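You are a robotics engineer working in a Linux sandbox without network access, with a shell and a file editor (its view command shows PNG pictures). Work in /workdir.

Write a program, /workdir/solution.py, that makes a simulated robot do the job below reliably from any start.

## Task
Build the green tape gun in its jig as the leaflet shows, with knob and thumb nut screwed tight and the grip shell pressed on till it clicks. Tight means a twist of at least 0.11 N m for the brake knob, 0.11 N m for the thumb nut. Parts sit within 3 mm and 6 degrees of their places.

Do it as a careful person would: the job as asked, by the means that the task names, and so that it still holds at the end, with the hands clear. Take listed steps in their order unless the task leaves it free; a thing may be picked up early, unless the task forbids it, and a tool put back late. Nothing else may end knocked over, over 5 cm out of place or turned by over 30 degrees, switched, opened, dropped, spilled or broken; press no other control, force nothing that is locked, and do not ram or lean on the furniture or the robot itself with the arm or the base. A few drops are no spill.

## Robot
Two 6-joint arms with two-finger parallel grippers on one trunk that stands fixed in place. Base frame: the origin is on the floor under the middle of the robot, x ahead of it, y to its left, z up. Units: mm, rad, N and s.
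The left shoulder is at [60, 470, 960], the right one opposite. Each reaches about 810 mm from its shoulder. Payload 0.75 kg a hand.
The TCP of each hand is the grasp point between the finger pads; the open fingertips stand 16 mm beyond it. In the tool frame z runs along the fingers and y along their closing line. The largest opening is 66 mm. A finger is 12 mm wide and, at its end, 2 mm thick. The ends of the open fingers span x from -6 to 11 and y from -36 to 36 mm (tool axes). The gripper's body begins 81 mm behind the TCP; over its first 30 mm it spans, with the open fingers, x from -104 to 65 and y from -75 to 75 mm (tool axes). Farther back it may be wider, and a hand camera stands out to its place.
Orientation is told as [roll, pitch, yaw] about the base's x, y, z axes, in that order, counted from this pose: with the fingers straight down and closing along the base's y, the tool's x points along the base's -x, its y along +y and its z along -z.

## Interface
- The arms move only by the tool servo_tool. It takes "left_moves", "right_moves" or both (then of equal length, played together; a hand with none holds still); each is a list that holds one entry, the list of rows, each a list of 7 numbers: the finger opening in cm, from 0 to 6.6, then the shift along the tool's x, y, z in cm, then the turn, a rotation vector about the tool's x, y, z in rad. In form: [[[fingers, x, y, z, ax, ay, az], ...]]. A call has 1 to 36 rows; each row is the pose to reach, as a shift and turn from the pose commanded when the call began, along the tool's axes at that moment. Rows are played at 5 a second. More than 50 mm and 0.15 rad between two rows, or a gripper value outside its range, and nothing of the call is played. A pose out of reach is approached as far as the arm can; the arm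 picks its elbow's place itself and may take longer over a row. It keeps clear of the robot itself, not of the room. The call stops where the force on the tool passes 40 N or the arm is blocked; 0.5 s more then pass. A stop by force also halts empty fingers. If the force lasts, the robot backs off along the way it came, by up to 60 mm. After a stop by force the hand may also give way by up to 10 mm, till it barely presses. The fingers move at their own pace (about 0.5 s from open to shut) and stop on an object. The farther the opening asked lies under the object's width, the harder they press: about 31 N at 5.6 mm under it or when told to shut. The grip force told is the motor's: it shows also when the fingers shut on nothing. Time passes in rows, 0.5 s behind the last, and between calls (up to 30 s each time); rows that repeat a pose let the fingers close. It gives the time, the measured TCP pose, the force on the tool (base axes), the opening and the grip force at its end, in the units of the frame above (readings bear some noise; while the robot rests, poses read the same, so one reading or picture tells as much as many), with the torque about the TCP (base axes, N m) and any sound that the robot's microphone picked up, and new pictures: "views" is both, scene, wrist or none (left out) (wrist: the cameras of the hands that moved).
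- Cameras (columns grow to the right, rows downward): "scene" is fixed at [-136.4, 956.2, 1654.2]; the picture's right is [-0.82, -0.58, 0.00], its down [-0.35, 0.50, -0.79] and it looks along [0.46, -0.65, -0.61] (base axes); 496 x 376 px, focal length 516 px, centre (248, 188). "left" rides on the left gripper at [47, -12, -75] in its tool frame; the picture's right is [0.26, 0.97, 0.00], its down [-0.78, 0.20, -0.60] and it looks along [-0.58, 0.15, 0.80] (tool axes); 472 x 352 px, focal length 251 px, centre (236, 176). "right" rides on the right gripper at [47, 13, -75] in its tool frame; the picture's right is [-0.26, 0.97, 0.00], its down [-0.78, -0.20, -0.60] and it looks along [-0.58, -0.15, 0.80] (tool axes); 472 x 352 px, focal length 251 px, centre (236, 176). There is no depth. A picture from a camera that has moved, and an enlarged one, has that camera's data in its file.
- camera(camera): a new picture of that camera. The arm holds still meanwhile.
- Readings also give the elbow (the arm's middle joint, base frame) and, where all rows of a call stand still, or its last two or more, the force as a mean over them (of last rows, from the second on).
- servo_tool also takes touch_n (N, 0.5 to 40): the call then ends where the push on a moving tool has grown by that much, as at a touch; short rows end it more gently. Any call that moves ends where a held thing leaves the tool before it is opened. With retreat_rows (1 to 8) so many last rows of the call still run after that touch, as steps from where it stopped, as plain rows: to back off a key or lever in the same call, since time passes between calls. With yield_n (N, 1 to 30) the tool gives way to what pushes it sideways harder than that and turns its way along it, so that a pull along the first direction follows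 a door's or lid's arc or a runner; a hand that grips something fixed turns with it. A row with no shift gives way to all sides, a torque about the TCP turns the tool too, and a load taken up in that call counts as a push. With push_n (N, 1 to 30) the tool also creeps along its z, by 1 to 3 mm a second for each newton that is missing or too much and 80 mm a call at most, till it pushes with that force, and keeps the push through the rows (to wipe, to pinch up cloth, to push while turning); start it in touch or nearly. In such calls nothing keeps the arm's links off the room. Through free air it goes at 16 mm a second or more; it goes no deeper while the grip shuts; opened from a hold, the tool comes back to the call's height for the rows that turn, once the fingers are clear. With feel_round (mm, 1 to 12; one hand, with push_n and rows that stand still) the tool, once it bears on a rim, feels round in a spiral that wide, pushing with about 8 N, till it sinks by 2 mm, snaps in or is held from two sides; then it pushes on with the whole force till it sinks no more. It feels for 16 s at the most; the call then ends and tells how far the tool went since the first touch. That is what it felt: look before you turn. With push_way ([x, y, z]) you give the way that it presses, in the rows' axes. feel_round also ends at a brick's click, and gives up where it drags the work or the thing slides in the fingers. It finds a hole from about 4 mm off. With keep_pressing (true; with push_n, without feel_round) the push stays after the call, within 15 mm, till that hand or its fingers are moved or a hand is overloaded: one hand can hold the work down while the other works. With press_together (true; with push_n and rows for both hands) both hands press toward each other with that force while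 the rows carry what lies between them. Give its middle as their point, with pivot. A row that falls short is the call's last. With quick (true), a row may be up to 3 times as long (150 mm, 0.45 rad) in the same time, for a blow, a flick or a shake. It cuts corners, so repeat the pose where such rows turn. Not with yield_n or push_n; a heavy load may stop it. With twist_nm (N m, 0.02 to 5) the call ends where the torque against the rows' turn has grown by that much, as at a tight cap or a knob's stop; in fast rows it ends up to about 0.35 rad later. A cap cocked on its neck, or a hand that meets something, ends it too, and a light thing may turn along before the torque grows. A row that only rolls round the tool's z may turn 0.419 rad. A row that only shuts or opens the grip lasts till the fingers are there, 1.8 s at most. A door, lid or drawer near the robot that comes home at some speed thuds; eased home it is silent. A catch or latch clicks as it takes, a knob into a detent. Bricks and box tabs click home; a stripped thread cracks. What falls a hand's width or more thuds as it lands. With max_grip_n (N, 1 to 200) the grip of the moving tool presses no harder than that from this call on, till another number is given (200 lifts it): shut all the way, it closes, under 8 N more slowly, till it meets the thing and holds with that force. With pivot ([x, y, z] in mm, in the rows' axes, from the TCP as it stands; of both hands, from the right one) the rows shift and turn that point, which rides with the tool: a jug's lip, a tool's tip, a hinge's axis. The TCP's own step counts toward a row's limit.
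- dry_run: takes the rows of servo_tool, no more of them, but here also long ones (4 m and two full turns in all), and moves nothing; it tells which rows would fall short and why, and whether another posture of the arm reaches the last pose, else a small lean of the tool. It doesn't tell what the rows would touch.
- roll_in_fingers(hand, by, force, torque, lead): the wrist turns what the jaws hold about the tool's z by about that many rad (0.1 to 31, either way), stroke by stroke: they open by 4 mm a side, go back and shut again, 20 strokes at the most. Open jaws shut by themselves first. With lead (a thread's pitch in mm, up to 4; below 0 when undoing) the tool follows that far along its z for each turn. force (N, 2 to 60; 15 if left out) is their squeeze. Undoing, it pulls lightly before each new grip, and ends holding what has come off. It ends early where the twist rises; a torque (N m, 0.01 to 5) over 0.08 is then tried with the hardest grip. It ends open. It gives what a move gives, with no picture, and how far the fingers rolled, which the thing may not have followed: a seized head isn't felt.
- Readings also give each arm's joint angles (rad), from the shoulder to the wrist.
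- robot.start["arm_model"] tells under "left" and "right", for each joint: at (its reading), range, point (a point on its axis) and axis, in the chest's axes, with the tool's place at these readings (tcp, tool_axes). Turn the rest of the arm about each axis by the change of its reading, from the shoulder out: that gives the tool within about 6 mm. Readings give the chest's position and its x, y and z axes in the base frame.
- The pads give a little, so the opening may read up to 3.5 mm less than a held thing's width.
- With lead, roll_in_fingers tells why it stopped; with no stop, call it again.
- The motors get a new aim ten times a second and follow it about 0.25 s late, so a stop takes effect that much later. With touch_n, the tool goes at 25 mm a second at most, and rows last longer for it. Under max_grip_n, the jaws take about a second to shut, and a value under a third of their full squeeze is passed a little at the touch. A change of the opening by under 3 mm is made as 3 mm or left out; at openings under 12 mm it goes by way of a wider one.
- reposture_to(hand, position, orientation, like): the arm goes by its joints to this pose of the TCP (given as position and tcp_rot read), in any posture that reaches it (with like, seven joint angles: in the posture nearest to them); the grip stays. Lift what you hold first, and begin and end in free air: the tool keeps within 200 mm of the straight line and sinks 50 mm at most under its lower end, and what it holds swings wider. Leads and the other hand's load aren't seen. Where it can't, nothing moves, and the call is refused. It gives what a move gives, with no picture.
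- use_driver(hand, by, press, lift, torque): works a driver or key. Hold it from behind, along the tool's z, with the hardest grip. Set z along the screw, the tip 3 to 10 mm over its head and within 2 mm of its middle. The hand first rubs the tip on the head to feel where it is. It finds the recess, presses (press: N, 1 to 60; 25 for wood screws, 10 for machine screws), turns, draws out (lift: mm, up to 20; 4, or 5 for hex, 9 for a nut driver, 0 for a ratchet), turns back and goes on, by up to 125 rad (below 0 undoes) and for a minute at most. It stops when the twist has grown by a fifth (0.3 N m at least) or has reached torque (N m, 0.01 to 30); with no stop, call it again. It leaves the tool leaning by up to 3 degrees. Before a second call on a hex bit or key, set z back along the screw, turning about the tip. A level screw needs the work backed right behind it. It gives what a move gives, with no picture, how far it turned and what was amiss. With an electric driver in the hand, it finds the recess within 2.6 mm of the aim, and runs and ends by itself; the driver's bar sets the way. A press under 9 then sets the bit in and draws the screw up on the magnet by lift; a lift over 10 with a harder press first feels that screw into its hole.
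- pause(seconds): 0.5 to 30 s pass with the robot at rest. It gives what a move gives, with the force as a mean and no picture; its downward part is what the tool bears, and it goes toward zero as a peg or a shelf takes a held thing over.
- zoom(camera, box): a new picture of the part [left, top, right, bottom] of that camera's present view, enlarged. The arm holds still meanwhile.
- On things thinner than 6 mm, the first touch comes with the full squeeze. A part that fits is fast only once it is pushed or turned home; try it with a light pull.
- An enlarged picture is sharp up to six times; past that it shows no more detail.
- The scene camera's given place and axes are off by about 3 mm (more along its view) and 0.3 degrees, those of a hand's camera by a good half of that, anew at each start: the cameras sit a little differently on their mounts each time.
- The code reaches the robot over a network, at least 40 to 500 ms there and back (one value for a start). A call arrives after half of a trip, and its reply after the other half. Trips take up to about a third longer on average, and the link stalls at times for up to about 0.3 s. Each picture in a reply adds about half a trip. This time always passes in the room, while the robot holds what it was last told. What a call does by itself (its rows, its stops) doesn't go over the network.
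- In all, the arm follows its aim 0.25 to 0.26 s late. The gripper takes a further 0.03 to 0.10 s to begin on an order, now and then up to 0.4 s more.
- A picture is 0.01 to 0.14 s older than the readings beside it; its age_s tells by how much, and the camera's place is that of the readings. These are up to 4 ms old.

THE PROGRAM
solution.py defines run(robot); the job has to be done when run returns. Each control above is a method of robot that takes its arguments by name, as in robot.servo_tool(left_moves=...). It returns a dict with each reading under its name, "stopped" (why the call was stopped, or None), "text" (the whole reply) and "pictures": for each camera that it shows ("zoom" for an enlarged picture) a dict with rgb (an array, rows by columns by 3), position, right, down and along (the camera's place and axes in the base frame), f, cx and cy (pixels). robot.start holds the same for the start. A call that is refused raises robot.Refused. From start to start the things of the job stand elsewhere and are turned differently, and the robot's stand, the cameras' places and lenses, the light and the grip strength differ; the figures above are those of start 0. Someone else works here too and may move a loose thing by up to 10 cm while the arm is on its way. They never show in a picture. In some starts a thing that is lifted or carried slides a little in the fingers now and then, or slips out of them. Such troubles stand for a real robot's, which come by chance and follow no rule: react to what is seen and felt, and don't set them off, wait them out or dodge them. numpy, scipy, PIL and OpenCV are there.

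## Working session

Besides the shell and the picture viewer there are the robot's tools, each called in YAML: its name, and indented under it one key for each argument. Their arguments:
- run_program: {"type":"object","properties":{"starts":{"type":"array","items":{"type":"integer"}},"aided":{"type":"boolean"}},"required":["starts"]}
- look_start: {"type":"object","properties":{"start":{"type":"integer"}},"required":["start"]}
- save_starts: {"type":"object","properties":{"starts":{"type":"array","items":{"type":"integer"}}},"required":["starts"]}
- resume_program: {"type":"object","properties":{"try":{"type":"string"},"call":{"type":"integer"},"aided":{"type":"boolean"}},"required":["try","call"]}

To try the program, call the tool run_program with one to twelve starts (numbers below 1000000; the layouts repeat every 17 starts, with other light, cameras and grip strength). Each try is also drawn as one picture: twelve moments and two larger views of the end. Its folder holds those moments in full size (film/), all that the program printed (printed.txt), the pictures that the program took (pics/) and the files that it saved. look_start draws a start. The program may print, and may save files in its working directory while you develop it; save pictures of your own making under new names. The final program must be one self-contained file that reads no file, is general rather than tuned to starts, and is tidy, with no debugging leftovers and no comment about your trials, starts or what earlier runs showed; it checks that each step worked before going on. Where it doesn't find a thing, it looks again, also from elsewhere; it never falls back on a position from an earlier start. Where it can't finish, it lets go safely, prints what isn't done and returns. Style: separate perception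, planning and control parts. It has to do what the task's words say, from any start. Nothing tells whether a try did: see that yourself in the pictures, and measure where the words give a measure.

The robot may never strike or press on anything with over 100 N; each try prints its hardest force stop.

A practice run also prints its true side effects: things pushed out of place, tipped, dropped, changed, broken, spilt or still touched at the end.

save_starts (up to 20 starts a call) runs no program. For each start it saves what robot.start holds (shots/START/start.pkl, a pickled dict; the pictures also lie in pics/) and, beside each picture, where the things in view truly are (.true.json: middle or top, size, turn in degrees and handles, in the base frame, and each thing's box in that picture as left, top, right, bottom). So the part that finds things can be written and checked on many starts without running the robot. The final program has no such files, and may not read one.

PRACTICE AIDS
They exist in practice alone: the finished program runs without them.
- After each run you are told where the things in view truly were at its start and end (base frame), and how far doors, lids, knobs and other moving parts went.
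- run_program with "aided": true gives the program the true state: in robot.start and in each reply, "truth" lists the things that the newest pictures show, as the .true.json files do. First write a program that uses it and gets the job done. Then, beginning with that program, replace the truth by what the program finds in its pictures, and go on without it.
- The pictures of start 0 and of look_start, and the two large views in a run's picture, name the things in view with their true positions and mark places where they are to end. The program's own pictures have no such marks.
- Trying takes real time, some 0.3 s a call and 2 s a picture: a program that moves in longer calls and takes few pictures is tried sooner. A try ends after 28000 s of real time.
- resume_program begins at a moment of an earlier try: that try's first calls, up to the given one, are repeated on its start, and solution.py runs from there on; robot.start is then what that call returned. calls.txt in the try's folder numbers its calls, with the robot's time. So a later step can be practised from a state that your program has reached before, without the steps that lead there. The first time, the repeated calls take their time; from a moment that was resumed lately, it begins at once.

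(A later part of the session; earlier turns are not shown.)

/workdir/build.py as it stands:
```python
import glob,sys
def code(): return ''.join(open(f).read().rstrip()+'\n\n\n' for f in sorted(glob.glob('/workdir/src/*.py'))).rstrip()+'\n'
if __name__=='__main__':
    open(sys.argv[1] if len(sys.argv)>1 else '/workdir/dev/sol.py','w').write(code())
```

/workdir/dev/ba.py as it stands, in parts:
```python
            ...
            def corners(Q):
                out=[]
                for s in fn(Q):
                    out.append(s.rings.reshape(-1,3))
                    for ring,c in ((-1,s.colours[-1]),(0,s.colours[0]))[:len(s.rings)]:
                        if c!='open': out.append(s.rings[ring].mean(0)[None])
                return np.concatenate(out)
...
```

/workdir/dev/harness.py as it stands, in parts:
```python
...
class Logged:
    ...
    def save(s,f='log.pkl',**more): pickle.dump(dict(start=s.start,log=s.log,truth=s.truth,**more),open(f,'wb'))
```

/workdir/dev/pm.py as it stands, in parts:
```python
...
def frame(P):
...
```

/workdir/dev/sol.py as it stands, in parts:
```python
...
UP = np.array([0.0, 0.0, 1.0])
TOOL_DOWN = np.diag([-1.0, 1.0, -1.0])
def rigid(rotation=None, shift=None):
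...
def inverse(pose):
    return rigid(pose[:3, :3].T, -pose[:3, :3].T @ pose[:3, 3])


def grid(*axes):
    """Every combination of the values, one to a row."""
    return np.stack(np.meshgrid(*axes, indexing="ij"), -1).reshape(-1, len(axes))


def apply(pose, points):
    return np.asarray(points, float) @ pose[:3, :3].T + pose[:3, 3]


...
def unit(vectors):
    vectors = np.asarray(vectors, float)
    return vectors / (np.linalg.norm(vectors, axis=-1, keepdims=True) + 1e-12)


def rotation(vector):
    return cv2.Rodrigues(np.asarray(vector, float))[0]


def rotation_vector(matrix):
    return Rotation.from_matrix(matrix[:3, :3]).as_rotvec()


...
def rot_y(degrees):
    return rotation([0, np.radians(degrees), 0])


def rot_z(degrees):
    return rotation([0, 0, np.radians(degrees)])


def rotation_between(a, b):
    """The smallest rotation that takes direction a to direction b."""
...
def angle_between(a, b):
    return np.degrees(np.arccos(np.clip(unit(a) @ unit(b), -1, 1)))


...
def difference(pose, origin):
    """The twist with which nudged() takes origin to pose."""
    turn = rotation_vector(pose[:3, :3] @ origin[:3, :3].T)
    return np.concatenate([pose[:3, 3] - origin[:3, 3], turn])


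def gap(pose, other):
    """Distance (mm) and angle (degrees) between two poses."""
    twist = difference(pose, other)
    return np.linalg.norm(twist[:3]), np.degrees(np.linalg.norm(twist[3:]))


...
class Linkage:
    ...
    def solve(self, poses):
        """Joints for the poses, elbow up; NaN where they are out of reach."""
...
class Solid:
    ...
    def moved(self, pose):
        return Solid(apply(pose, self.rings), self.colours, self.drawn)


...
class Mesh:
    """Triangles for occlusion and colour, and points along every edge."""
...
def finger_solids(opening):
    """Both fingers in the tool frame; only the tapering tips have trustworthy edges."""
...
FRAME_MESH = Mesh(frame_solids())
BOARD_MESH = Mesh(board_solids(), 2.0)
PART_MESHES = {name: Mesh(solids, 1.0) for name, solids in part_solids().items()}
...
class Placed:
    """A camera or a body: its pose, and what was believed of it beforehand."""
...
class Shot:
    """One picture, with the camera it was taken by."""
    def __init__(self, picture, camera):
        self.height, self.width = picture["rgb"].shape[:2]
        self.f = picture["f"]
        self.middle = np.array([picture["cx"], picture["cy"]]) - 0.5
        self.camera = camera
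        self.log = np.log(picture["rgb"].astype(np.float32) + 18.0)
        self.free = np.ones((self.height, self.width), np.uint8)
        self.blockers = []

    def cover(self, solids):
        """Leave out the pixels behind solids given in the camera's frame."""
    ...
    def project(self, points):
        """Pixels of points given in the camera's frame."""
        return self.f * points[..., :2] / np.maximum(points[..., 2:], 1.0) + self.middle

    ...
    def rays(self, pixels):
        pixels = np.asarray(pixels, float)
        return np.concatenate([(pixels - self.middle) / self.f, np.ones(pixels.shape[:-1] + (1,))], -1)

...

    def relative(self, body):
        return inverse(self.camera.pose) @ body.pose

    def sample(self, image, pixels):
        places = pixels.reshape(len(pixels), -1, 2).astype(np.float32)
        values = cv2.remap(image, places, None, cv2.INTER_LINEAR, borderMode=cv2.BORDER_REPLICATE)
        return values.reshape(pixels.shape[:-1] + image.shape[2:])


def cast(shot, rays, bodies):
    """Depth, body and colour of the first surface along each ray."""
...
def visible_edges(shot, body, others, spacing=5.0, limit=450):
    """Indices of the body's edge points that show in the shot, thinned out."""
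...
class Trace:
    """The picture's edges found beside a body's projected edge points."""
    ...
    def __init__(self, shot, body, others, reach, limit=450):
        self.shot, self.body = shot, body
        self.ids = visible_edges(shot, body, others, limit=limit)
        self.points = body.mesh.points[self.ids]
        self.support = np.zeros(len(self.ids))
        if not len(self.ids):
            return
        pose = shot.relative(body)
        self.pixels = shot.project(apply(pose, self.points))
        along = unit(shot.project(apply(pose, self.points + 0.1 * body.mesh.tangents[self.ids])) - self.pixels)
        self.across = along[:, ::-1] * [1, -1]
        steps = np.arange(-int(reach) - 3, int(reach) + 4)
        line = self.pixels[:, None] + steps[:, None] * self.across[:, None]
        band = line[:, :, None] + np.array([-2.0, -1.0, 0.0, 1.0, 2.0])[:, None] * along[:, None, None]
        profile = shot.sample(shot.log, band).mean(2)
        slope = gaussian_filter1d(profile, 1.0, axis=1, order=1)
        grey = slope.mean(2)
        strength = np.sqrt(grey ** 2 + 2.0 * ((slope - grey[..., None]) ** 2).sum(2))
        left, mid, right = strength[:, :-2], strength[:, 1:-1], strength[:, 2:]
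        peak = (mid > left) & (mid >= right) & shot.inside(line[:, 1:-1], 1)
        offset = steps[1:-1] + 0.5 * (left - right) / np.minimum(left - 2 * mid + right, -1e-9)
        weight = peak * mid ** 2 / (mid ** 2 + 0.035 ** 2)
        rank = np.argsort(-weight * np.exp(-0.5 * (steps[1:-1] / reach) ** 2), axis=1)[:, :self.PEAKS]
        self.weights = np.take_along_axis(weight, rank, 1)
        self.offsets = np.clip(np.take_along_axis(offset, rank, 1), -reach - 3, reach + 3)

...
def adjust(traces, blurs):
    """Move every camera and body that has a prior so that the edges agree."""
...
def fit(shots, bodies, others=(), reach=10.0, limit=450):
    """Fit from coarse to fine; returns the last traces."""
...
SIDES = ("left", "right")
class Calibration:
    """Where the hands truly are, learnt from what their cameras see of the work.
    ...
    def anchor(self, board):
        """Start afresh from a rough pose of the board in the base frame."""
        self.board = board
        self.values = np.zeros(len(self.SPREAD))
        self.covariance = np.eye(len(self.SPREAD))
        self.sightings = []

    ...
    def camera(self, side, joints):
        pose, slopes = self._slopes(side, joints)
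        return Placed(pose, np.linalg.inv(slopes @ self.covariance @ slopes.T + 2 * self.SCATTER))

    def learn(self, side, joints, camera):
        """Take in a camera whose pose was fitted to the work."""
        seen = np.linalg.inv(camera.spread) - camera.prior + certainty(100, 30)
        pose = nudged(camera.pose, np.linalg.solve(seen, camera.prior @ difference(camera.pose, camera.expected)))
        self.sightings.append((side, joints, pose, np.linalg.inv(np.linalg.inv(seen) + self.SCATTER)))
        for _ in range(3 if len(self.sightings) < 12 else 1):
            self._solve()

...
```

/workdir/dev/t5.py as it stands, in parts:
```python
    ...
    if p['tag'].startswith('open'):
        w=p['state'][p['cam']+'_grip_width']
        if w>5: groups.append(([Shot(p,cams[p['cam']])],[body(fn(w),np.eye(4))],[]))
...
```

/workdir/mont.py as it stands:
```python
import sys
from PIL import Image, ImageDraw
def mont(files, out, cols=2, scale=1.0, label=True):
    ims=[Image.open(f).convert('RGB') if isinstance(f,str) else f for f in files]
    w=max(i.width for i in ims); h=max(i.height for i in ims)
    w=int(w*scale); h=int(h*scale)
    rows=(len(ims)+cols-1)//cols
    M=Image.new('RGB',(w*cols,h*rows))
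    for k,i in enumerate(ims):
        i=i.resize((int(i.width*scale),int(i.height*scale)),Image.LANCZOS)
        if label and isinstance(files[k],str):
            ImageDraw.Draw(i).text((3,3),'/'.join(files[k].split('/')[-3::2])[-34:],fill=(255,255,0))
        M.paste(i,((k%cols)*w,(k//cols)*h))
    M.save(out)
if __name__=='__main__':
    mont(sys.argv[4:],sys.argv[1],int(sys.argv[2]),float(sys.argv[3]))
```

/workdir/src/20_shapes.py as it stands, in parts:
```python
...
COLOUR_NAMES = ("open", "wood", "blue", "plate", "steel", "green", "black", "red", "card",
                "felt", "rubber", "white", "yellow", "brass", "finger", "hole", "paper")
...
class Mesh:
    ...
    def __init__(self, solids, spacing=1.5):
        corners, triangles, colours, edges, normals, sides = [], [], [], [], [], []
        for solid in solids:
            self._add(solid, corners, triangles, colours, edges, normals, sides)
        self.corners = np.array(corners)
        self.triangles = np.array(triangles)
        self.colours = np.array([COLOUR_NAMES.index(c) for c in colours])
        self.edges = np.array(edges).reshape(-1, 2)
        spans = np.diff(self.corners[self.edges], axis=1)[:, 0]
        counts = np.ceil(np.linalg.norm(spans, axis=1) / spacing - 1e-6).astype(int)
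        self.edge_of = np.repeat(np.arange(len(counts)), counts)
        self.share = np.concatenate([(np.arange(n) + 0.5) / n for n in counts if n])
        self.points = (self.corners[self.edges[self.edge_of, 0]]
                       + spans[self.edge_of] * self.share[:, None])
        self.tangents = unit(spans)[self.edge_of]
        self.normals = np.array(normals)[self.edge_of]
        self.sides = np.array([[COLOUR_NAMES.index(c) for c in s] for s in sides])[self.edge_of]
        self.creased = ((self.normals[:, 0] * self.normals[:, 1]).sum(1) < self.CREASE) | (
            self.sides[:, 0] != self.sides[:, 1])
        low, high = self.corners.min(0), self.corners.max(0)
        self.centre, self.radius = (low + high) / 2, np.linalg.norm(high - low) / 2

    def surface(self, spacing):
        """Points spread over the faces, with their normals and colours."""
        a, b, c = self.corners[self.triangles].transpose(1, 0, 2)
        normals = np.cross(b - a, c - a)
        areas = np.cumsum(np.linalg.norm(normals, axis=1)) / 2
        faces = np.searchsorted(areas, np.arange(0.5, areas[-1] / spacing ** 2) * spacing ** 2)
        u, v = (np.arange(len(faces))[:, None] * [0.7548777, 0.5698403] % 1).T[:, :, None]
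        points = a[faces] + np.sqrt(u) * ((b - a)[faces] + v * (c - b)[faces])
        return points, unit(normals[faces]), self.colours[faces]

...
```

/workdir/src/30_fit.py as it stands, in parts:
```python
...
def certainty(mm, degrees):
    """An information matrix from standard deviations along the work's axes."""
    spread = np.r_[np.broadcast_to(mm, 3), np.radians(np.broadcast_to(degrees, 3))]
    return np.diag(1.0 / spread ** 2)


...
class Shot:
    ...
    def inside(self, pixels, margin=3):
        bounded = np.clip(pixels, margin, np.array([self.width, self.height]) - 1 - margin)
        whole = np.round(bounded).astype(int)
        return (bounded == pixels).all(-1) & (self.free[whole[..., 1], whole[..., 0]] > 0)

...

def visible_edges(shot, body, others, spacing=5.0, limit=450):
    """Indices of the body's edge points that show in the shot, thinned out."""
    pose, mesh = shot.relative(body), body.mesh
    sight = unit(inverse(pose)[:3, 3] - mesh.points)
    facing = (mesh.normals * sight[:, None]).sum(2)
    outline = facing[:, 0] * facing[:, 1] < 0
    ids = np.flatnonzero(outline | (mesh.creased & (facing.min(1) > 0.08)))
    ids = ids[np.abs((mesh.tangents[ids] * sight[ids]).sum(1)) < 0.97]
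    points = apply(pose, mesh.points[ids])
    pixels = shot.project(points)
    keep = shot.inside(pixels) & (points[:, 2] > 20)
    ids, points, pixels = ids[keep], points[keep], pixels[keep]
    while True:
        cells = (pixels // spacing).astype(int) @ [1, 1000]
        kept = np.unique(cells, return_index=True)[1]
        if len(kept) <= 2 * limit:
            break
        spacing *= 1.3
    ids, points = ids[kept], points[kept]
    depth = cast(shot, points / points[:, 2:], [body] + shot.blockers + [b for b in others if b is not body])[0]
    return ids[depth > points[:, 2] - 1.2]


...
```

```bash
cd /workdir; python3 - <<'E'
s=open('/workdir/src/30_fit.py').read()
s=s.replace('''    def relative(self, body):''','''    def edge_field(self, blur):
        """How surely an edge runs through each pixel, with its direction doubled."""
        if blur not in self.fields:
            smooth = cv2.GaussianBlur(self.log, (0, 0), 0.9)
            gx, gy = cv2.Sobel(smooth, -1, 1, 0) / 8, cv2.Sobel(smooth, -1, 0, 1) / 8
            xx, yy, xy = (gx * gx).sum(2), (gy * gy).sum(2), (gx * gy).sum(2)
            field = np.dstack([xx - yy, 2 * xy]) * (self.free / (xx + yy + 0.002))[..., None]
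            self.fields[blur] = cv2.GaussianBlur(field, (0, 0), blur)
        return self.fields[blur]

    def edge_normals(self, points, tangents):
        """Pixels and doubled normals of edge points given in the camera's frame."""
        pixels = self.project(points)
        dx, dy = np.moveaxis(unit(self.project(points + 0.1 * tangents) - pixels), -1, 0)
        return pixels, np.stack([dy * dy - dx * dx, -2 * dx * dy], -1)

    def relative(self, body):''')
s=s.replace('''        self.blockers = []
''','''        self.blockers = []
        self.fields = {}
''')
s=s.rstrip()+'''


def swing_camera(shot, bodies, degrees):
    """Turn a roughly known camera to where most of the bodies' edges match."""
    points, tangents = [], []
    for body in bodies:
        ids, pose = visible_edges(shot, body, bodies, limit=200), shot.relative(body)
        points.append(apply(pose, body.mesh.points[ids]))
        tangents.append(body.mesh.tangents[ids] @ pose[:3, :3].T)
    points, tangents = np.concatenate(points), np.concatenate(tangents)
    if len(points) < 20:
        return
    middle = unit(unit(points).mean(0))
    across = unit(np.cross([0, 1, 0], middle))
    axes = np.array([across, np.cross(middle, across), middle])
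    for span, step, blur in ((degrees, 0.8, 2.5), (0.8, 0.27, 1.0)):
        steps = np.arange(-span, span + 0.01, step)
        turns = Rotation.from_rotvec(grid(steps, steps, steps[::2]) @ axes, degrees=True).as_matrix()
        turns = turns.astype(np.float32)
        normals = shot.edge_normals(points, tangents)[1]
        pixels = shot.project(points.astype(np.float32) @ turns.transpose(0, 2, 1))
        turn = turns[(shot.sample(shot.edge_field(blur), pixels) * normals).sum((1, 2)).argmax()]
        points, tangents = points @ turn.T, tangents @ turn.T
        shot.camera.pose = shot.camera.pose @ rigid(rotation(-rotation_vector(turn)))
'''
s=s.replace("borderMode=cv2.BORDER_REPLICATE)","borderMode=border)").replace("def sample(self, image, pixels):","def sample(self, image, pixels, border=cv2.BORDER_CONSTANT):").replace("shot.sample(shot.log, band)","shot.sample(shot.log, band, cv2.BORDER_REPLICATE)")
open('/workdir/src/30_fit.py','w').write(s)
E
python3 build.py; cd dev; cat > data.py <<'E'
from sol import *
import pickle,glob,time,sys
from PIL import Image
sys.path.insert(0,'/workdir')
from mont import mont
np.set_printoptions(precision=2,suppress=True,linewidth=200)
NAMES={'washer':'felt washer','hub':'tape hub','roll':'red tape roll','knob':'brake knob','guide':'guide roller','rubber':'rubber roller','wiper':'tape wiper','cheek':'cheek plate','nut':'thumb nut','shell':'grip shell'}
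RUNS=sorted(glob.glob('/workdir/runs/00[89]*'))
def reading(L,st,h): return L.solve(rigid(Rotation.from_euler('xyz',st[h+'_tcp_rot']).as_matrix()@TOOL_DOWN,st[h+'_position']))
def load(run):
    d=pickle.load(open(run+'/log.pkl','rb')); d['pics']=[]; last={}
    for e in d['log']:
        if 'h' in e: last[e['h']]=np.sign(e['q1']-e['q0'])
        for n,p in e['r'].get('pictures',{}).items(): d['pics'].append(dict(p,cam=e['k'].get('camera',n),tag=e['tag'],state=e['state'],sense=last.get(e['k'].get('camera'))))
    f=d['truth']['tape gun frame']['centre']; d['board']=np.array([round(f[0]-9,-0),f[1]+11,754.])
    return d
def overlay(shot,bodies,others=(),scale=1,g=.8):
    im=cv2.resize((255*(np.clip(np.exp(shot.log)-18,0,255)/255)**g).astype('uint8'),None,fx=scale,fy=scale,interpolation=cv2.INTER_CUBIC)
    for b in bodies:
        ids=visible_edges(shot,b,list(bodies)+list(others),spacing=3,limit=3000)
        for p in shot.project(apply(shot.relative(b),b.mesh.points[ids])):
            x,y=np.round((p+.5)*scale-.5).astype(int); w=2 if scale>1.5 else 1; im[y:y+w,x:x+w]=(255,0,255)
    return Image.fromarray(im)
E
cat > c1.py <<'E'
from data import *
out={}
for run in RUNS:
    d=load(run); t0=time.time(); C=Calibration(d['start']); C.anchor(rigid(None,d['board']))
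    B=[Placed(np.eye(4),None,BOARD_MESH),Placed(np.eye(4),None,FRAME_MESH)]; rec=[]
    P=[p for p in d['pics'] if p['cam']!='scene']; P.sort(key=lambda p:['s5','s4','j0','j1','j2','s3','s2','s1','s0'].index(p['tag']))
    for h in SIDES:
        m=C.mounts[h]; S=[(Shot(p,m),Placed(np.eye(4),None,Mesh(finger_solids(p['state'][h+'_grip_width'])))) for p in P if p['cam']==h]
        for reach in (8,4,3): T=[Trace(s,b,[],reach) for s,b in S]; adjust(T,np.geomspace(reach/2,.8,5))
        rec.append(f"{difference(m.pose,m.expected)*[1,1,1,57,57,57]} {np.concatenate([t.support for t in T]).mean():.2f}")
    sup=[];err=[]
    for p in P:
        h=p['cam']; q=reading(C.linkages[h],p['state'],h); cam=C.camera(h,q); s=Shot(p,cam); s.cover([x.moved(inverse(C.mounts[h].pose)) for x in finger_solids(p['state'][h+'_grip_width'])])
        sd=np.degrees(np.sqrt(np.trace(np.linalg.inv(cam.prior)[3:,3:])))
        if sd>1: swing_camera(s,B,min(7,2.5*sd))
        T=fit([s],B,reach=8); su=np.concatenate([t.support for t in T]); sup.append(su.mean() if len(su) else 0); err.append(gap(cam.pose,cam.expected))
        if len(su)>40 and su.mean()>.5: C.learn(h,q,cam)
        p['pose']=cam.pose; p['spread']=cam.spread; p['q']=q; p['mount']=C.mounts[h].pose
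    print(run[-11:],f'{time.time()-t0:.1f}s',*rec); print('   sup',np.array(sup).min().round(2),'pred err mm',np.array(err)[:,0].round(0),'deg',np.array(err)[6:,1].max().round(2))
    out[run]=(P,d['truth'],d['board'],d['start'])
pickle.dump(out,open('survey.pkl','wb'))
E
python3 c1.py
```

```text
008_start17 2.2s [ 0.35 -0.14 -1.9   0.07  0.1  -0.09] 0.83 [-0.79  0.99  0.35  0.03 -0.02 -0.03] 0.83
   sup 0.48 pred err mm [ 5. 12.  2.  1.  3.  0.  1.  1.  2.  1.  1.  1.  2.  3.  1.  0.  1.  1.] deg 0.35
008_start18 1.8s [-0.08 -0.5  -0.66  0.22 -0.04  0.09] 0.84 [ 0.56 -0.05  1.19 -0.11 -0.04 -0.03] 0.82
   sup 0.66 pred err mm [ 3. 12.  4.  3.  1.  1.  1.  1.  1.  2.  1.  1.  3.  2.  1.  2.  4.  1.] deg 0.43
008_start19 2.1s [-0.46 -1.64 -0.3   0.18  0.08  0.06] 0.82 [ 0.84 -1.33 -1.88  0.44 -0.35 -0.84] 0.59
   sup 0.65 pred err mm [ 3. 14.  2.  6.  2.  4.  4.  1.  1.  1.  1.  1.  1.  1.  1.  1.  2.  1.] deg 0.48
009_start20 2.0s [-1.03 -1.77  1.79  0.05  0.31 -0.48] 0.59 [ 2.79  0.11 -2.05 -0.16 -0.06 -0.04] 0.83
   sup 0.64 pred err mm [7. 6. 2. 1. 0. 2. 2. 3. 4. 1. 1. 1. 1. 1. 1. 1. 1. 1.] deg 0.63
009_start21 1.9s [-1.83  0.65  1.89  0.19  0.16 -0.08] 0.82 [-0.72 -0.34  1.51 -0.05  0.1  -0.1 ] 0.82
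   sup 0.68 pred err mm [ 4. 15.  4.  4.  1.  2.  2.  4.  1.  1.  1.  1.  3.  4.  1.  3.  4.  1.] deg 0.53
009_start22 2.1s [ 0.45 -0.58 -1.75  0.06  0.23  0.  ] 0.83 [-0.83  0.84  2.3  -0.42  0.14  1.29] 0.48
   sup 0.59 pred err mm [ 9. 23.  2.  2.  4.  2.  2.  3.  0.  1.  1.  2.  2.  1.  1.  2.  1.  0.] deg 0.36
009_start23 2.9s [-0.88  0.12 -1.06  0.06  0.26  0.02] 0.82 [-0.94 -0.03  3.09 -0.03  0.15  0.41] 0.48
   sup 0.67 pred err mm [3. 5. 3. 3. 3. 0. 3. 1. 2. 2. 1. 2. 2. 3. 1. 4. 1. 1.] deg 0.39
009_start24 2.6s [ 1.32 -0.74 -1.97  0.13  0.1  -0.05] 0.80 [-0.16 -0.45 -0.21 -0.02  0.13 -0.04] 0.83
   sup 0.64 pred err mm [ 6. 13.  4.  4.  2.  1.  2.  1.  2.  1.  2.  1.  3.  2.  1.  1.  2.  1.] deg 0.34
009_start26 2.7s [ 0.08 -0.76  0.55  0.08  0.14  0.01] 0.84 [ 1.97  0.79 -3.27 -0.2   0.12 -0.04] 0.82
   sup 0.63 pred err mm [ 7. 18.  4.  5.  1.  2.  1.  3.  1.  1.  2.  1.  4.  3.  2.  3.  2.  2.] deg 0.35
009_start27 2.8s [-2.24  0.79  1.99 -0.03 -0.41  0.07] 0.75 [ 0.25 -0.81 -0.42 -0.11  0.13  0.03] 0.83
   sup 0.57 pred err mm [ 6. 18.  3.  3.  2.  1.  2.  3.  1.  1.  1.  2.  3.  2.  1.  0.  2.  1.] deg 0.44
009_start29 2.7s [-0.25 -0.6  -1.13  0.09  0.13 -0.03] 0.84 [ 2.15  0.12 -0.74 -0.13 -0.03 -0.04] 0.83
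   sup 0.57 pred err mm [5. 7. 2. 4. 3. 3. 4. 1. 2. 4. 1. 1. 3. 3. 1. 4. 2. 1.] deg 0.51
009_start31 2.6s [-0.55  0.03 -0.25  0.06  0.14  0.09] 0.84 [ 1.05 -0.33 -1.83 -0.3   0.02 -0.12] 0.83
   sup 0.7 pred err mm [2. 6. 2. 2. 1. 2. 1. 0. 0. 0. 1. 1. 3. 1. 1. 1. 1. 1.] deg 0.23
009_start32 2.6s [0.44 0.37 0.49 0.37 0.1  0.02] 0.83 [-0.63 -1.21  0.18  0.1  -0.44 -0.04] 0.71
   sup 0.69 pred err mm [8. 6. 3. 4. 3. 1. 2. 3. 2. 2. 1. 1. 3. 2. 1. 4. 1. 2.] deg 0.64
009_start33 2.6s [ 2.   -0.38 -5.34  0.31 -0.1   0.07] 0.83 [-0.38 -0.42  0.53  0.    0.13 -0.18] 0.83
   sup 0.66 pred err mm [16. 13.  2.  4.  3.  2.  1.  2.  2.  2.  1.  1.  1.  3.  1.  3.  1.  1.] deg 0.36
```

```bash
cd /workdir; python3 - <<'E'
s=open('/workdir/src/30_fit.py').read()
old=s[s.index('def visible_edges('):s.index('    points = apply(pose, mesh.points[ids])\n    pixels')]
s=s.replace(old,'''def visible_edges(shot, body, others, spacing=5.0, limit=450):
    """Indices of the body's edge points that show in the shot, thinned out."""
    pose, mesh = shot.relative(body), body.mesh
    ids = mesh.edges_facing(inverse(pose)[:3, 3])
''')
open('/workdir/src/30_fit.py','w').write(s)
s=open('/workdir/src/20_shapes.py').read()
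s=s.replace('''    def surface(self, spacing):''','''    def edges_facing(self, eye):
        """Indices of the points on outlines and on creases that face the eye."""
        sight = unit(eye - self.corners[self.edges[:, 0]])
        facing = (self.normals * sight[:, None]).sum(2)
        shown = (facing[:, 0] * facing[:, 1] < 0) | (self.creased & (facing.min(1) > 0.08))
        shown &= np.abs((self.directions * sight).sum(1)) < 0.97
        return np.flatnonzero(shown[self.edge_of])

    def surface(self, spacing):''')
s=s.replace('''        self.tangents = unit(spans)[self.edge_of]
        self.normals = np.array(normals)[self.edge_of]
        self.sides = np.array([[COLOUR_NAMES.index(c) for c in s] for s in sides])[self.edge_of]
        self.creased = ((self.normals[:, 0] * self.normals[:, 1]).sum(1) < self.CREASE) | (
            self.sides[:, 0] != self.sides[:, 1])
''','''        self.spacing = spacing
        self.directions = unit(spans)
        self.tangents = self.directions[self.edge_of]
        self.normals = np.array(normals)
        self.creased = (self.normals[:, 0] * self.normals[:, 1]).sum(1) < self.CREASE
        self.creased |= np.array([first != second for first, second in sides])
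''')
open('/workdir/src/20_shapes.py','w').write(s)
E
cat > src/35_search.py <<'E'
def thinned(indices, count):
    return indices[np.linspace(0, len(indices) - 1, min(count, len(indices))).astype(int)]


def edge_evidence(shot, mesh, turns, places, blur=1.6):
    """Matching edge length (mm) for the mesh's centre at each place, in each turn."""
    view = inverse(shot.camera.pose)
    centres = apply(view, places).astype(np.float32)
    middle = centres.mean(0)
    evidence = np.zeros((len(turns), len(places)))
    for row, turn in zip(evidence, view[:3, :3] @ turns):
        facing = mesh.edges_facing(mesh.centre - middle @ turn)
        ids = thinned(facing, 90)
        points = (mesh.points[ids] - mesh.centre) @ turn.T
        normals = shot.edge_normals(points + middle, mesh.tangents[ids] @ turn.T)[1]
        values = shot.sample(shot.edge_field(blur), shot.project(points.astype(np.float32) + centres[:, None]))
        row += values.reshape(len(places), -1) @ normals.ravel() * len(facing) * mesh.spacing / len(ids)
    return evidence


def resting_turns(mesh, symmetric):
    """Rotations in which a part may lie: on any face, level or propped up."""
    step = min(30.0, np.degrees(11.0 / mesh.radius))
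    if symmetric:
        ups = [rot_y(-tilt)[:, 2] for tilt in np.arange(0, 181, 15)]
    else:
        ring = [rot_z(60 * k) @ rot_y(16) @ UP for k in range(6)] + [rot_z(45 * k) @ rot_y(31) @ UP for k in range(8)]
        size = np.ptp(mesh.corners, axis=0)
        broad = np.eye(3)[size.argmin()]
        ups = list(np.r_[np.eye(3), -np.eye(3)]) + [rotation_between(UP, broad) @ up for up in ring]
    return np.array([rot_z(yaw) @ rotation_between(up, UP) for up in ups
                     for yaw in ([0] if symmetric and abs(up[2]) > 0.99 else np.arange(0, 360, step))])


E
python3 build.py; cd dev; cat > c2.py <<'E'
from data import *
D=pickle.load(open('survey.pkl','rb')); out={}; ims=[]
B=[Placed(np.eye(4),None,BOARD_MESH),Placed(np.eye(4),None,FRAME_MESH)]
def shots(P):
    S=[]
    for p in P:
        s=Shot(p,Placed(p['pose'])); s.cover([x.moved(inverse(p['mount'])) for x in finger_solids(p['state'][p['cam']+'_grip_width'])]); S.append(s)
    return S
if __name__=='__main__':
  for run,(P,tr,board,st) in D.items():
    S=shots(P); res={}; t0=time.time(); line=''
    for n,m in PART_MESHES.items():
        t=tr[NAMES[n]]; c=np.array(t['centre'])-board
        V=[s for s in S if s.inside(s.pixels(c),12)]; V.sort(key=lambda s:np.linalg.norm(s.camera.pose[:3,3]-c)); V=V[:5]
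        R=resting_turns(m,n not in('wiper','cheek','shell')); tilt=np.degrees(np.arccos(np.clip(R[:,2,2],-1,1)))
        R=R[(np.abs(tilt-t['tilt'])<14)|((np.abs(180-tilt-t['tilt'])<14)&(n=='wiper'))]
        pl=c+grid(*[[-2,0,2]]*3); E=sum(edge_evidence(s,m,R,pl) for s in V); best=[]
        for i in np.argsort(-E.max(1))[:3]:
            b=Placed(rigid(R[i],pl[E[i].argmax()]-R[i]@m.centre),certainty(4,10),m,n); T=fit(V,[b],B,reach=6,limit=150); best.append((np.concatenate([x.support for x in T]).mean(),b))
        su,b=max(best,key=lambda x:x[0]); res[n]=b.pose
        line+=f" {n}:{len(V)},{su:.2f},{np.linalg.norm(apply(b.pose,m.centre)-c):.0f},{angle_between(b.pose[:3,2],UP)-t['tilt']:.0f}"
    print(run[-2:],f'{time.time()-t0:.0f}s',line); out[run]=res
  pickle.dump(out,open('labels.pkl','wb'))
E
python3 c2.py
```

```text
17 2s  washer:4,0.85,1,3 hub:2,0.75,1,0 roll:5,0.84,1,0 knob:5,0.78,1,1 guide:5,0.85,1,0 rubber:5,0.81,1,0 wiper:5,0.78,2,2 cheek:5,0.76,1,2 nut:4,0.86,1,1 shell:5,0.82,4,-0
18 2s  washer:5,0.82,3,4 hub:3,0.76,3,1 roll:5,0.77,4,-0 knob:5,0.78,2,0 guide:5,0.81,2,1 rubber:5,0.81,1,0 wiper:3,0.84,1,-1 cheek:5,0.78,2,2 nut:5,0.58,3,-14 shell:5,0.79,1,-4
19 2s  washer:4,0.80,2,1 hub:2,0.61,1,-0 roll:5,0.81,2,0 knob:5,0.72,2,0 guide:3,0.82,0,1 rubber:5,0.81,1,1 wiper:4,0.85,1,2 cheek:5,0.83,2,12 nut:5,0.82,1,1 shell:5,0.65,5,2
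20 2s  washer:5,0.77,2,1 hub:3,0.67,1,-0 roll:5,0.82,2,-1 knob:5,0.70,1,8 guide:5,0.80,0,1 rubber:5,0.83,1,1 wiper:4,0.80,1,-39 cheek:5,0.80,2,16 nut:5,0.78,1,3 shell:5,0.83,2,1
21 2s  washer:5,0.80,2,2 hub:5,0.58,2,2 roll:5,0.76,1,-1 knob:5,0.75,2,4 guide:5,0.76,1,1 rubber:5,0.82,1,0 wiper:5,0.70,1,57 cheek:5,0.75,1,2 nut:5,0.82,1,3 shell:5,0.79,2,0
22 2s  washer:2,0.85,1,3 hub:2,0.67,0,-0 roll:4,0.83,1,-1 knob:5,0.80,2,4 guide:5,0.78,1,1 rubber:5,0.82,1,1 wiper:5,0.72,1,-1 cheek:5,0.76,1,0 nut:1,0.87,2,2 shell:5,0.78,5,-4
23 2s  washer:5,0.81,2,4 hub:5,0.73,2,0 roll:5,0.80,1,-0 knob:5,0.71,1,4 guide:4,0.75,1,1 rubber:5,0.84,1,1 wiper:4,0.77,1,-4 cheek:5,0.77,1,2 nut:3,0.82,1,3 shell:5,0.75,2,1
24 2s  washer:5,0.81,2,1 hub:5,0.62,2,-0 roll:5,0.71,1,1 knob:5,0.77,1,5 guide:5,0.75,1,0 rubber:5,0.82,1,0 wiper:3,0.77,1,2 cheek:5,0.75,1,2 nut:1,0.85,3,0 shell:5,0.72,1,-0
26 2s  washer:5,0.82,1,2 hub:5,0.69,1,0 roll:5,0.78,2,1 knob:5,0.75,1,2 guide:5,0.77,1,1 rubber:5,0.82,0,0 wiper:5,0.79,1,-3 cheek:5,0.77,2,2 nut:5,0.84,1,3 shell:5,0.80,1,2
27 2s  washer:5,0.79,3,5 hub:4,0.71,1,1 roll:5,0.82,1,1 knob:5,0.74,1,3 guide:5,0.78,3,1 rubber:5,0.83,1,0 wiper:5,0.81,2,2 cheek:5,0.76,0,0 nut:5,0.79,2,3 shell:5,0.83,2,2
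29 2s  washer:5,0.81,2,3 hub:4,0.73,1,1 roll:5,0.82,1,-1 knob:5,0.70,1,1 guide:5,0.76,0,0 rubber:5,0.82,0,2 wiper:3,0.75,0,-3 cheek:5,0.75,2,2 nut:5,0.62,6,-3 shell:4,0.79,4,2
31 2s  washer:5,0.80,2,4 hub:4,0.70,2,-0 roll:4,0.81,1,0 knob:5,0.80,1,1 guide:5,0.80,1,0 rubber:5,0.84,1,0 wiper:5,0.82,1,-0 cheek:5,0.76,1,1 nut:4,0.83,1,0 shell:5,0.83,1,-4
32 1s  washer:5,0.81,2,3 hub:5,0.68,2,0 roll:5,0.82,1,-1 knob:5,0.72,2,2 guide:5,0.78,1,-2 rubber:5,0.83,1,1 wiper:3,0.74,1,0 cheek:5,0.76,1,1 nut:5,0.81,2,6 shell:5,0.81,2,3
33 2s  washer:5,0.83,1,4 hub:3,0.73,3,0 roll:5,0.80,2,-1 knob:5,0.80,1,2 guide:5,0.79,1,1 rubber:5,0.82,2,1 wiper:5,0.81,1,1 cheek:5,0.75,1,2 nut:4,0.79,3,3 shell:4,0.80,2,-0
```

```bash
cd /workdir/dev; cat > c3.py <<'E'
from c2 import *
Lb=pickle.load(open('labels.pkl','rb')); rows={}
for run,(P,tr,board,st) in D.items():
    S=shots(P); bodies=B+[Placed(p,None,PART_MESHES[n],n) for n,p in Lb[run].items()]; woods=[]
    for s,p in zip(S,P):
        px=grid(np.arange(2,470,3),np.arange(2,350,3)).astype(float); px=px[s.inside(px)]
        dep,own,col=cast(s,s.rays(px),bodies); im=np.full((352//3+2,472//3+2),-1); ij=(px//3).astype(int); im[ij[:,1],ij[:,0]]=col
        same=(cv2.erode(im.astype('f4'),np.ones((2,2)))==cv2.dilate(im.astype('f4'),np.ones((2,2))))[ij[:,1],ij[:,0]]
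        v=cv2.GaussianBlur(s.log,(0,0),1)[px[:,1].astype(int),px[:,0].astype(int)]
        ray=s.rays(px)@s.camera.pose[:3,:3].T; g=s.camera.pose[:3,3]+ray*((-14-s.camera.pose[2,3])/ray[:,2])[:,None]
        tab=(own<0)&(g[:,0]<170)&(g[:,0]>-250)&(np.abs(g[:,1])<400)&(ray[:,2]<0)
        wd=same&(col==1)
        if wd.sum()<100: continue
        w=np.median(v[wd],0); woods.append((p['cam'][0],*w))
        for c,nm in enumerate(COLOUR_NAMES):
            k=same&(col==c)&(own>=0) if c else tab
            if k.any(): rows.setdefault(nm if c else 'table',[]).append((v[k]-w)[::max(1,k.sum()//150)])
    W=np.array([w[1:] for w in woods]); l=np.array([w[0]=='l' for w in woods]); print(run[-2:],np.exp(W[l].mean(0))-18,W[l].std(0),np.exp(W[~l].mean(0))-18,W[~l].std(0))
rows={k:np.concatenate(v) for k,v in rows.items()}; pickle.dump(rows,open('colours.pkl','wb'))
M=np.array([[1,1,1],[3,-3,0],[0,3,-3]])/3
im=np.zeros((3*330,6*260,3),'uint8')
for i,(k,v) in enumerate(rows.items()):
    f=v@M.T; print(k,len(v),np.percentile(f,[5,50,95],axis=0).T.ravel())
    o=np.array([i%6*260,i//6*330]); cv2.putText(im,k,(o[0]+3,o[1]+12),0,.5,(255,255,255)); cv2.line(im,(o[0]+130,o[1]),(o[0]+130,o[1]+320),(60,60,60)); cv2.line(im,(o[0],o[1]+130),(o[0]+250,o[1]+130),(60,60,60))
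    for x,c in zip(f[::max(1,len(f)//3000)],v[::max(1,len(f)//3000)]):
        q=np.clip([130+x[1]*90,130-x[2]*90],0,255).astype(int)+o; t=np.clip((x[0]+1.8)/2.2,0,1); im[q[1],q[0]]=(255*t,255*(1-abs(2*t-1)),255*(1-t))
Image.fromarray(im).save('../tmp/m.png')
E
python3 c3.py
```

```text
17 [142.84 132.19  92.92] [0.03 0.03 0.03] [176.53 166.08 125.39] [0.05 0.05 0.05]
18 [152.93 147.09 114.11] [0.06 0.06 0.06] [150.66 149.37 117.02] [0.05 0.05 0.04]
19 [121.15 113.91  81.57] [0.06 0.06 0.06] [152.   144.83 106.5 ] [0.07 0.07 0.06]
20 [118.26 117.49  93.5 ] [0.05 0.05 0.05] [157.62 158.47 126.86] [0.04 0.04 0.04]
21 [150.79 139.64 105.1 ] [0.07 0.07 0.07] [167.98 164.71 130.22] [0.05 0.05 0.05]
22 [117.84 110.96  83.31] [0.03 0.04 0.04] [160.48 154.17 119.37] [0.05 0.05 0.05]
23 [113.84 106.3   75.71] [0.07 0.08 0.08] [150.03 144.25 107.48] [0.06 0.05 0.05]
24 [137.78 127.99  91.52] [0.1 0.1 0.1] [173.94 155.65 110.07] [0.03 0.03 0.03]
26 [164.85 156.2  117.65] [0.04 0.04 0.05] [149.33 147.1  114.32] [0.05 0.05 0.05]
27 [125.75 121.98  92.52] [0.04 0.04 0.04] [201.08 191.61 147.75] [0.05 0.05 0.05]
29 [162.32 141.94  96.68] [0.14 0.14 0.15] [189.56 178.55 128.56] [0.04 0.04 0.04]
31 [128.57 119.47  91.51] [0.04 0.04 0.05] [159.3  153.8  120.27] [0.08 0.08 0.08]
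32 [142.99 144.26 114.89] [0.16 0.16 0.16] [161.62 154.71 117.93] [0.04 0.04 0.04]
33 [144.78 135.97  98.62] [0.03 0.03 0.04] [171.01 162.48 121.52] [0.04 0.04 0.04]
table 39987 [-1.7  -0.85 -0.23 -0.31 -0.22 -0.09 -0.45 -0.39 -0.22]
wood 38792 [-0.81  0.    0.11 -0.02 -0.    0.01 -0.03 -0.    0.05]
blue 6835 [-1.29 -0.41 -0.15 -0.3  -0.23 -0.08 -0.42 -0.36 -0.13]
plate 32115 [-0.97 -0.31 -0.16 -0.22 -0.19 -0.15 -0.31 -0.29 -0.24]
steel 5634 [-0.85 -0.49  0.02 -0.2  -0.1  -0.03 -0.27 -0.18 -0.04]
green 35621 [-1.08 -0.44 -0.28 -1.05 -0.89 -0.55  0.13  0.23  0.36]
rubber 11067 [-1.69 -0.86 -0.41 -0.23 -0.1   0.01 -0.27 -0.2   0.06]
white 2335 [-0.55  0.01  0.39 -0.11 -0.07 -0.   -0.22 -0.14  0.03]
yellow 6777 [-0.85 -0.25  0.1   0.03  0.07  0.1   0.27  1.02  1.28]
paper 684 [-0.62  0.16  0.32 -0.13 -0.11 -0.09 -0.23 -0.2  -0.17]
red 20348 [-1.48 -1.04 -0.3   0.44  0.78  1.08 -0.19  0.02  0.19]
card 9966 [-1.63 -0.96 -0.02 -0.    0.12  0.24 -0.04  0.11  0.42]
hole 696 [-2.17 -1.58 -0.16 -0.26 -0.11  0.1  -0.38 -0.26  0.4 ]
black 18137 [-2.19 -1.71 -0.39 -0.15 -0.09  0.01 -0.31 -0.25 -0.01]
felt 6527 [-0.91  0.19  0.27 -0.11 -0.1  -0.06 -0.18 -0.16 -0.07]
brass 2309 [-1.38 -0.19  0.48 -0.05  0.08  0.13 -0.21  0.54  0.76]
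```

View /workdir/tmp/m.png

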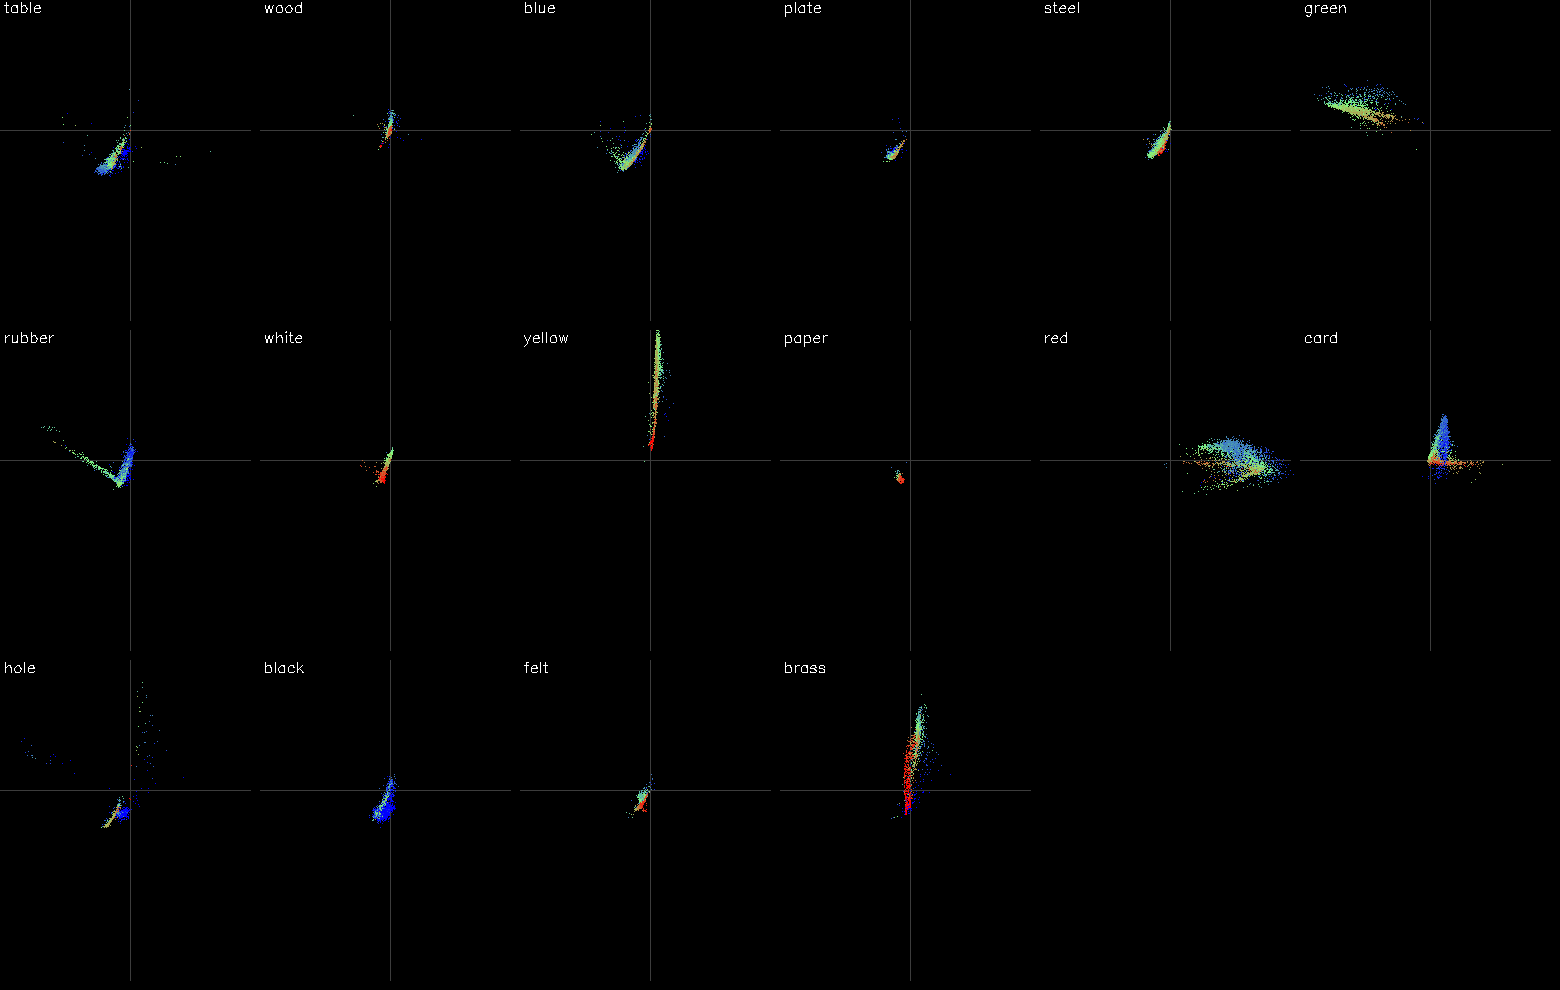

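```bash
cd /workdir/dev; cat > c4.py <<'E'
import pickle,numpy as np
rows=pickle.load(open('colours.pkl','rb')); M=np.array([[1,1,1],[3,-3,0],[0,3,-3]])/3; rng=np.random.default_rng(0)
def gmm(X,K):
    o=np.argsort(X[:,0]); mu=np.array([c.mean(0) for c in np.array_split(X[o],K)]); sd=np.tile(X.std(0),(K,1)); w=np.ones(K)/K
    for it in range(60):
        p=w*np.exp(-.5*(((X[:,None]-mu)/sd)**2).sum(2))/sd.prod(1); r=p/(p.sum(1,keepdims=True)+.15); n=r.sum(0)
        w=(n/n.sum()+1/K)/2; mu=r.T@X/n[:,None]; sd=np.sqrt(r.T@X**2/n[:,None]-mu**2+np.array([.08,.015,.02])**2)
    return mu,sd
for k in ('wood','table','plate','green','red','yellow','brass','black','rubber','white','felt'):
    X=rows[k]@M.T
    if k=='rubber': X=X[X[:,1]>-.25]
    mu,sd=gmm(X,3)
    print(f'    "{k}": ['+', '.join('('+', '.join(str(int(round(x*100))) for x in (*m,*s))+')' for m,s in zip(mu,sd))+'],')
E
python3 c4.py
```

```text
    "wood": [(-75, 0, 4, 47, 3, 8), (0, 0, 0, 12, 2, 3), (0, 0, 0, 12, 2, 3)],
    "table": [(-114, -27, -42, 23, 4, 3), (-56, -21, -38, 23, 3, 3), (-106, -12, -26, 69, 6, 8)],
    "plate": [(-79, -20, -28, 35, 3, 3), (-31, -19, -29, 11, 2, 2), (-24, -15, -25, 16, 3, 5)],
    "green": [(-96, -83, 32, 26, 20, 7), (-45, -92, 23, 11, 7, 3), (-35, -69, 17, 14, 13, 5)],
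    "red": [(-118, 89, -2, 29, 17, 9), (-117, 68, 14, 18, 12, 5), (-46, 82, -9, 20, 19, 8)],
    "yellow": [(-48, 8, 117, 25, 2, 11), (-19, 7, 93, 17, 2, 16), (7, 4, 30, 31, 2, 12)],
    "brass": [(-66, 8, 51, 52, 5, 22), (-33, 9, 62, 33, 2, 7), (38, -2, -4, 16, 3, 20)],
    "black": [(-202, -6, -25, 17, 4, 5), (-140, -2, -5, 45, 4, 10), (-99, -13, -25, 49, 3, 3)],
    "rubber": [(-144, -1, 1, 25, 3, 7), (-102, -8, -16, 39, 5, 6), (-65, -12, -25, 21, 2, 3)],
    "white": [(-41, -2, -2, 19, 3, 6), (-2, -6, -13, 15, 2, 3), (21, -9, -19, 18, 2, 4)],
    "felt": [(-78, -10, -9, 18, 2, 3), (3, -8, -15, 22, 4, 5), (21, -10, -16, 9, 2, 2)],
```

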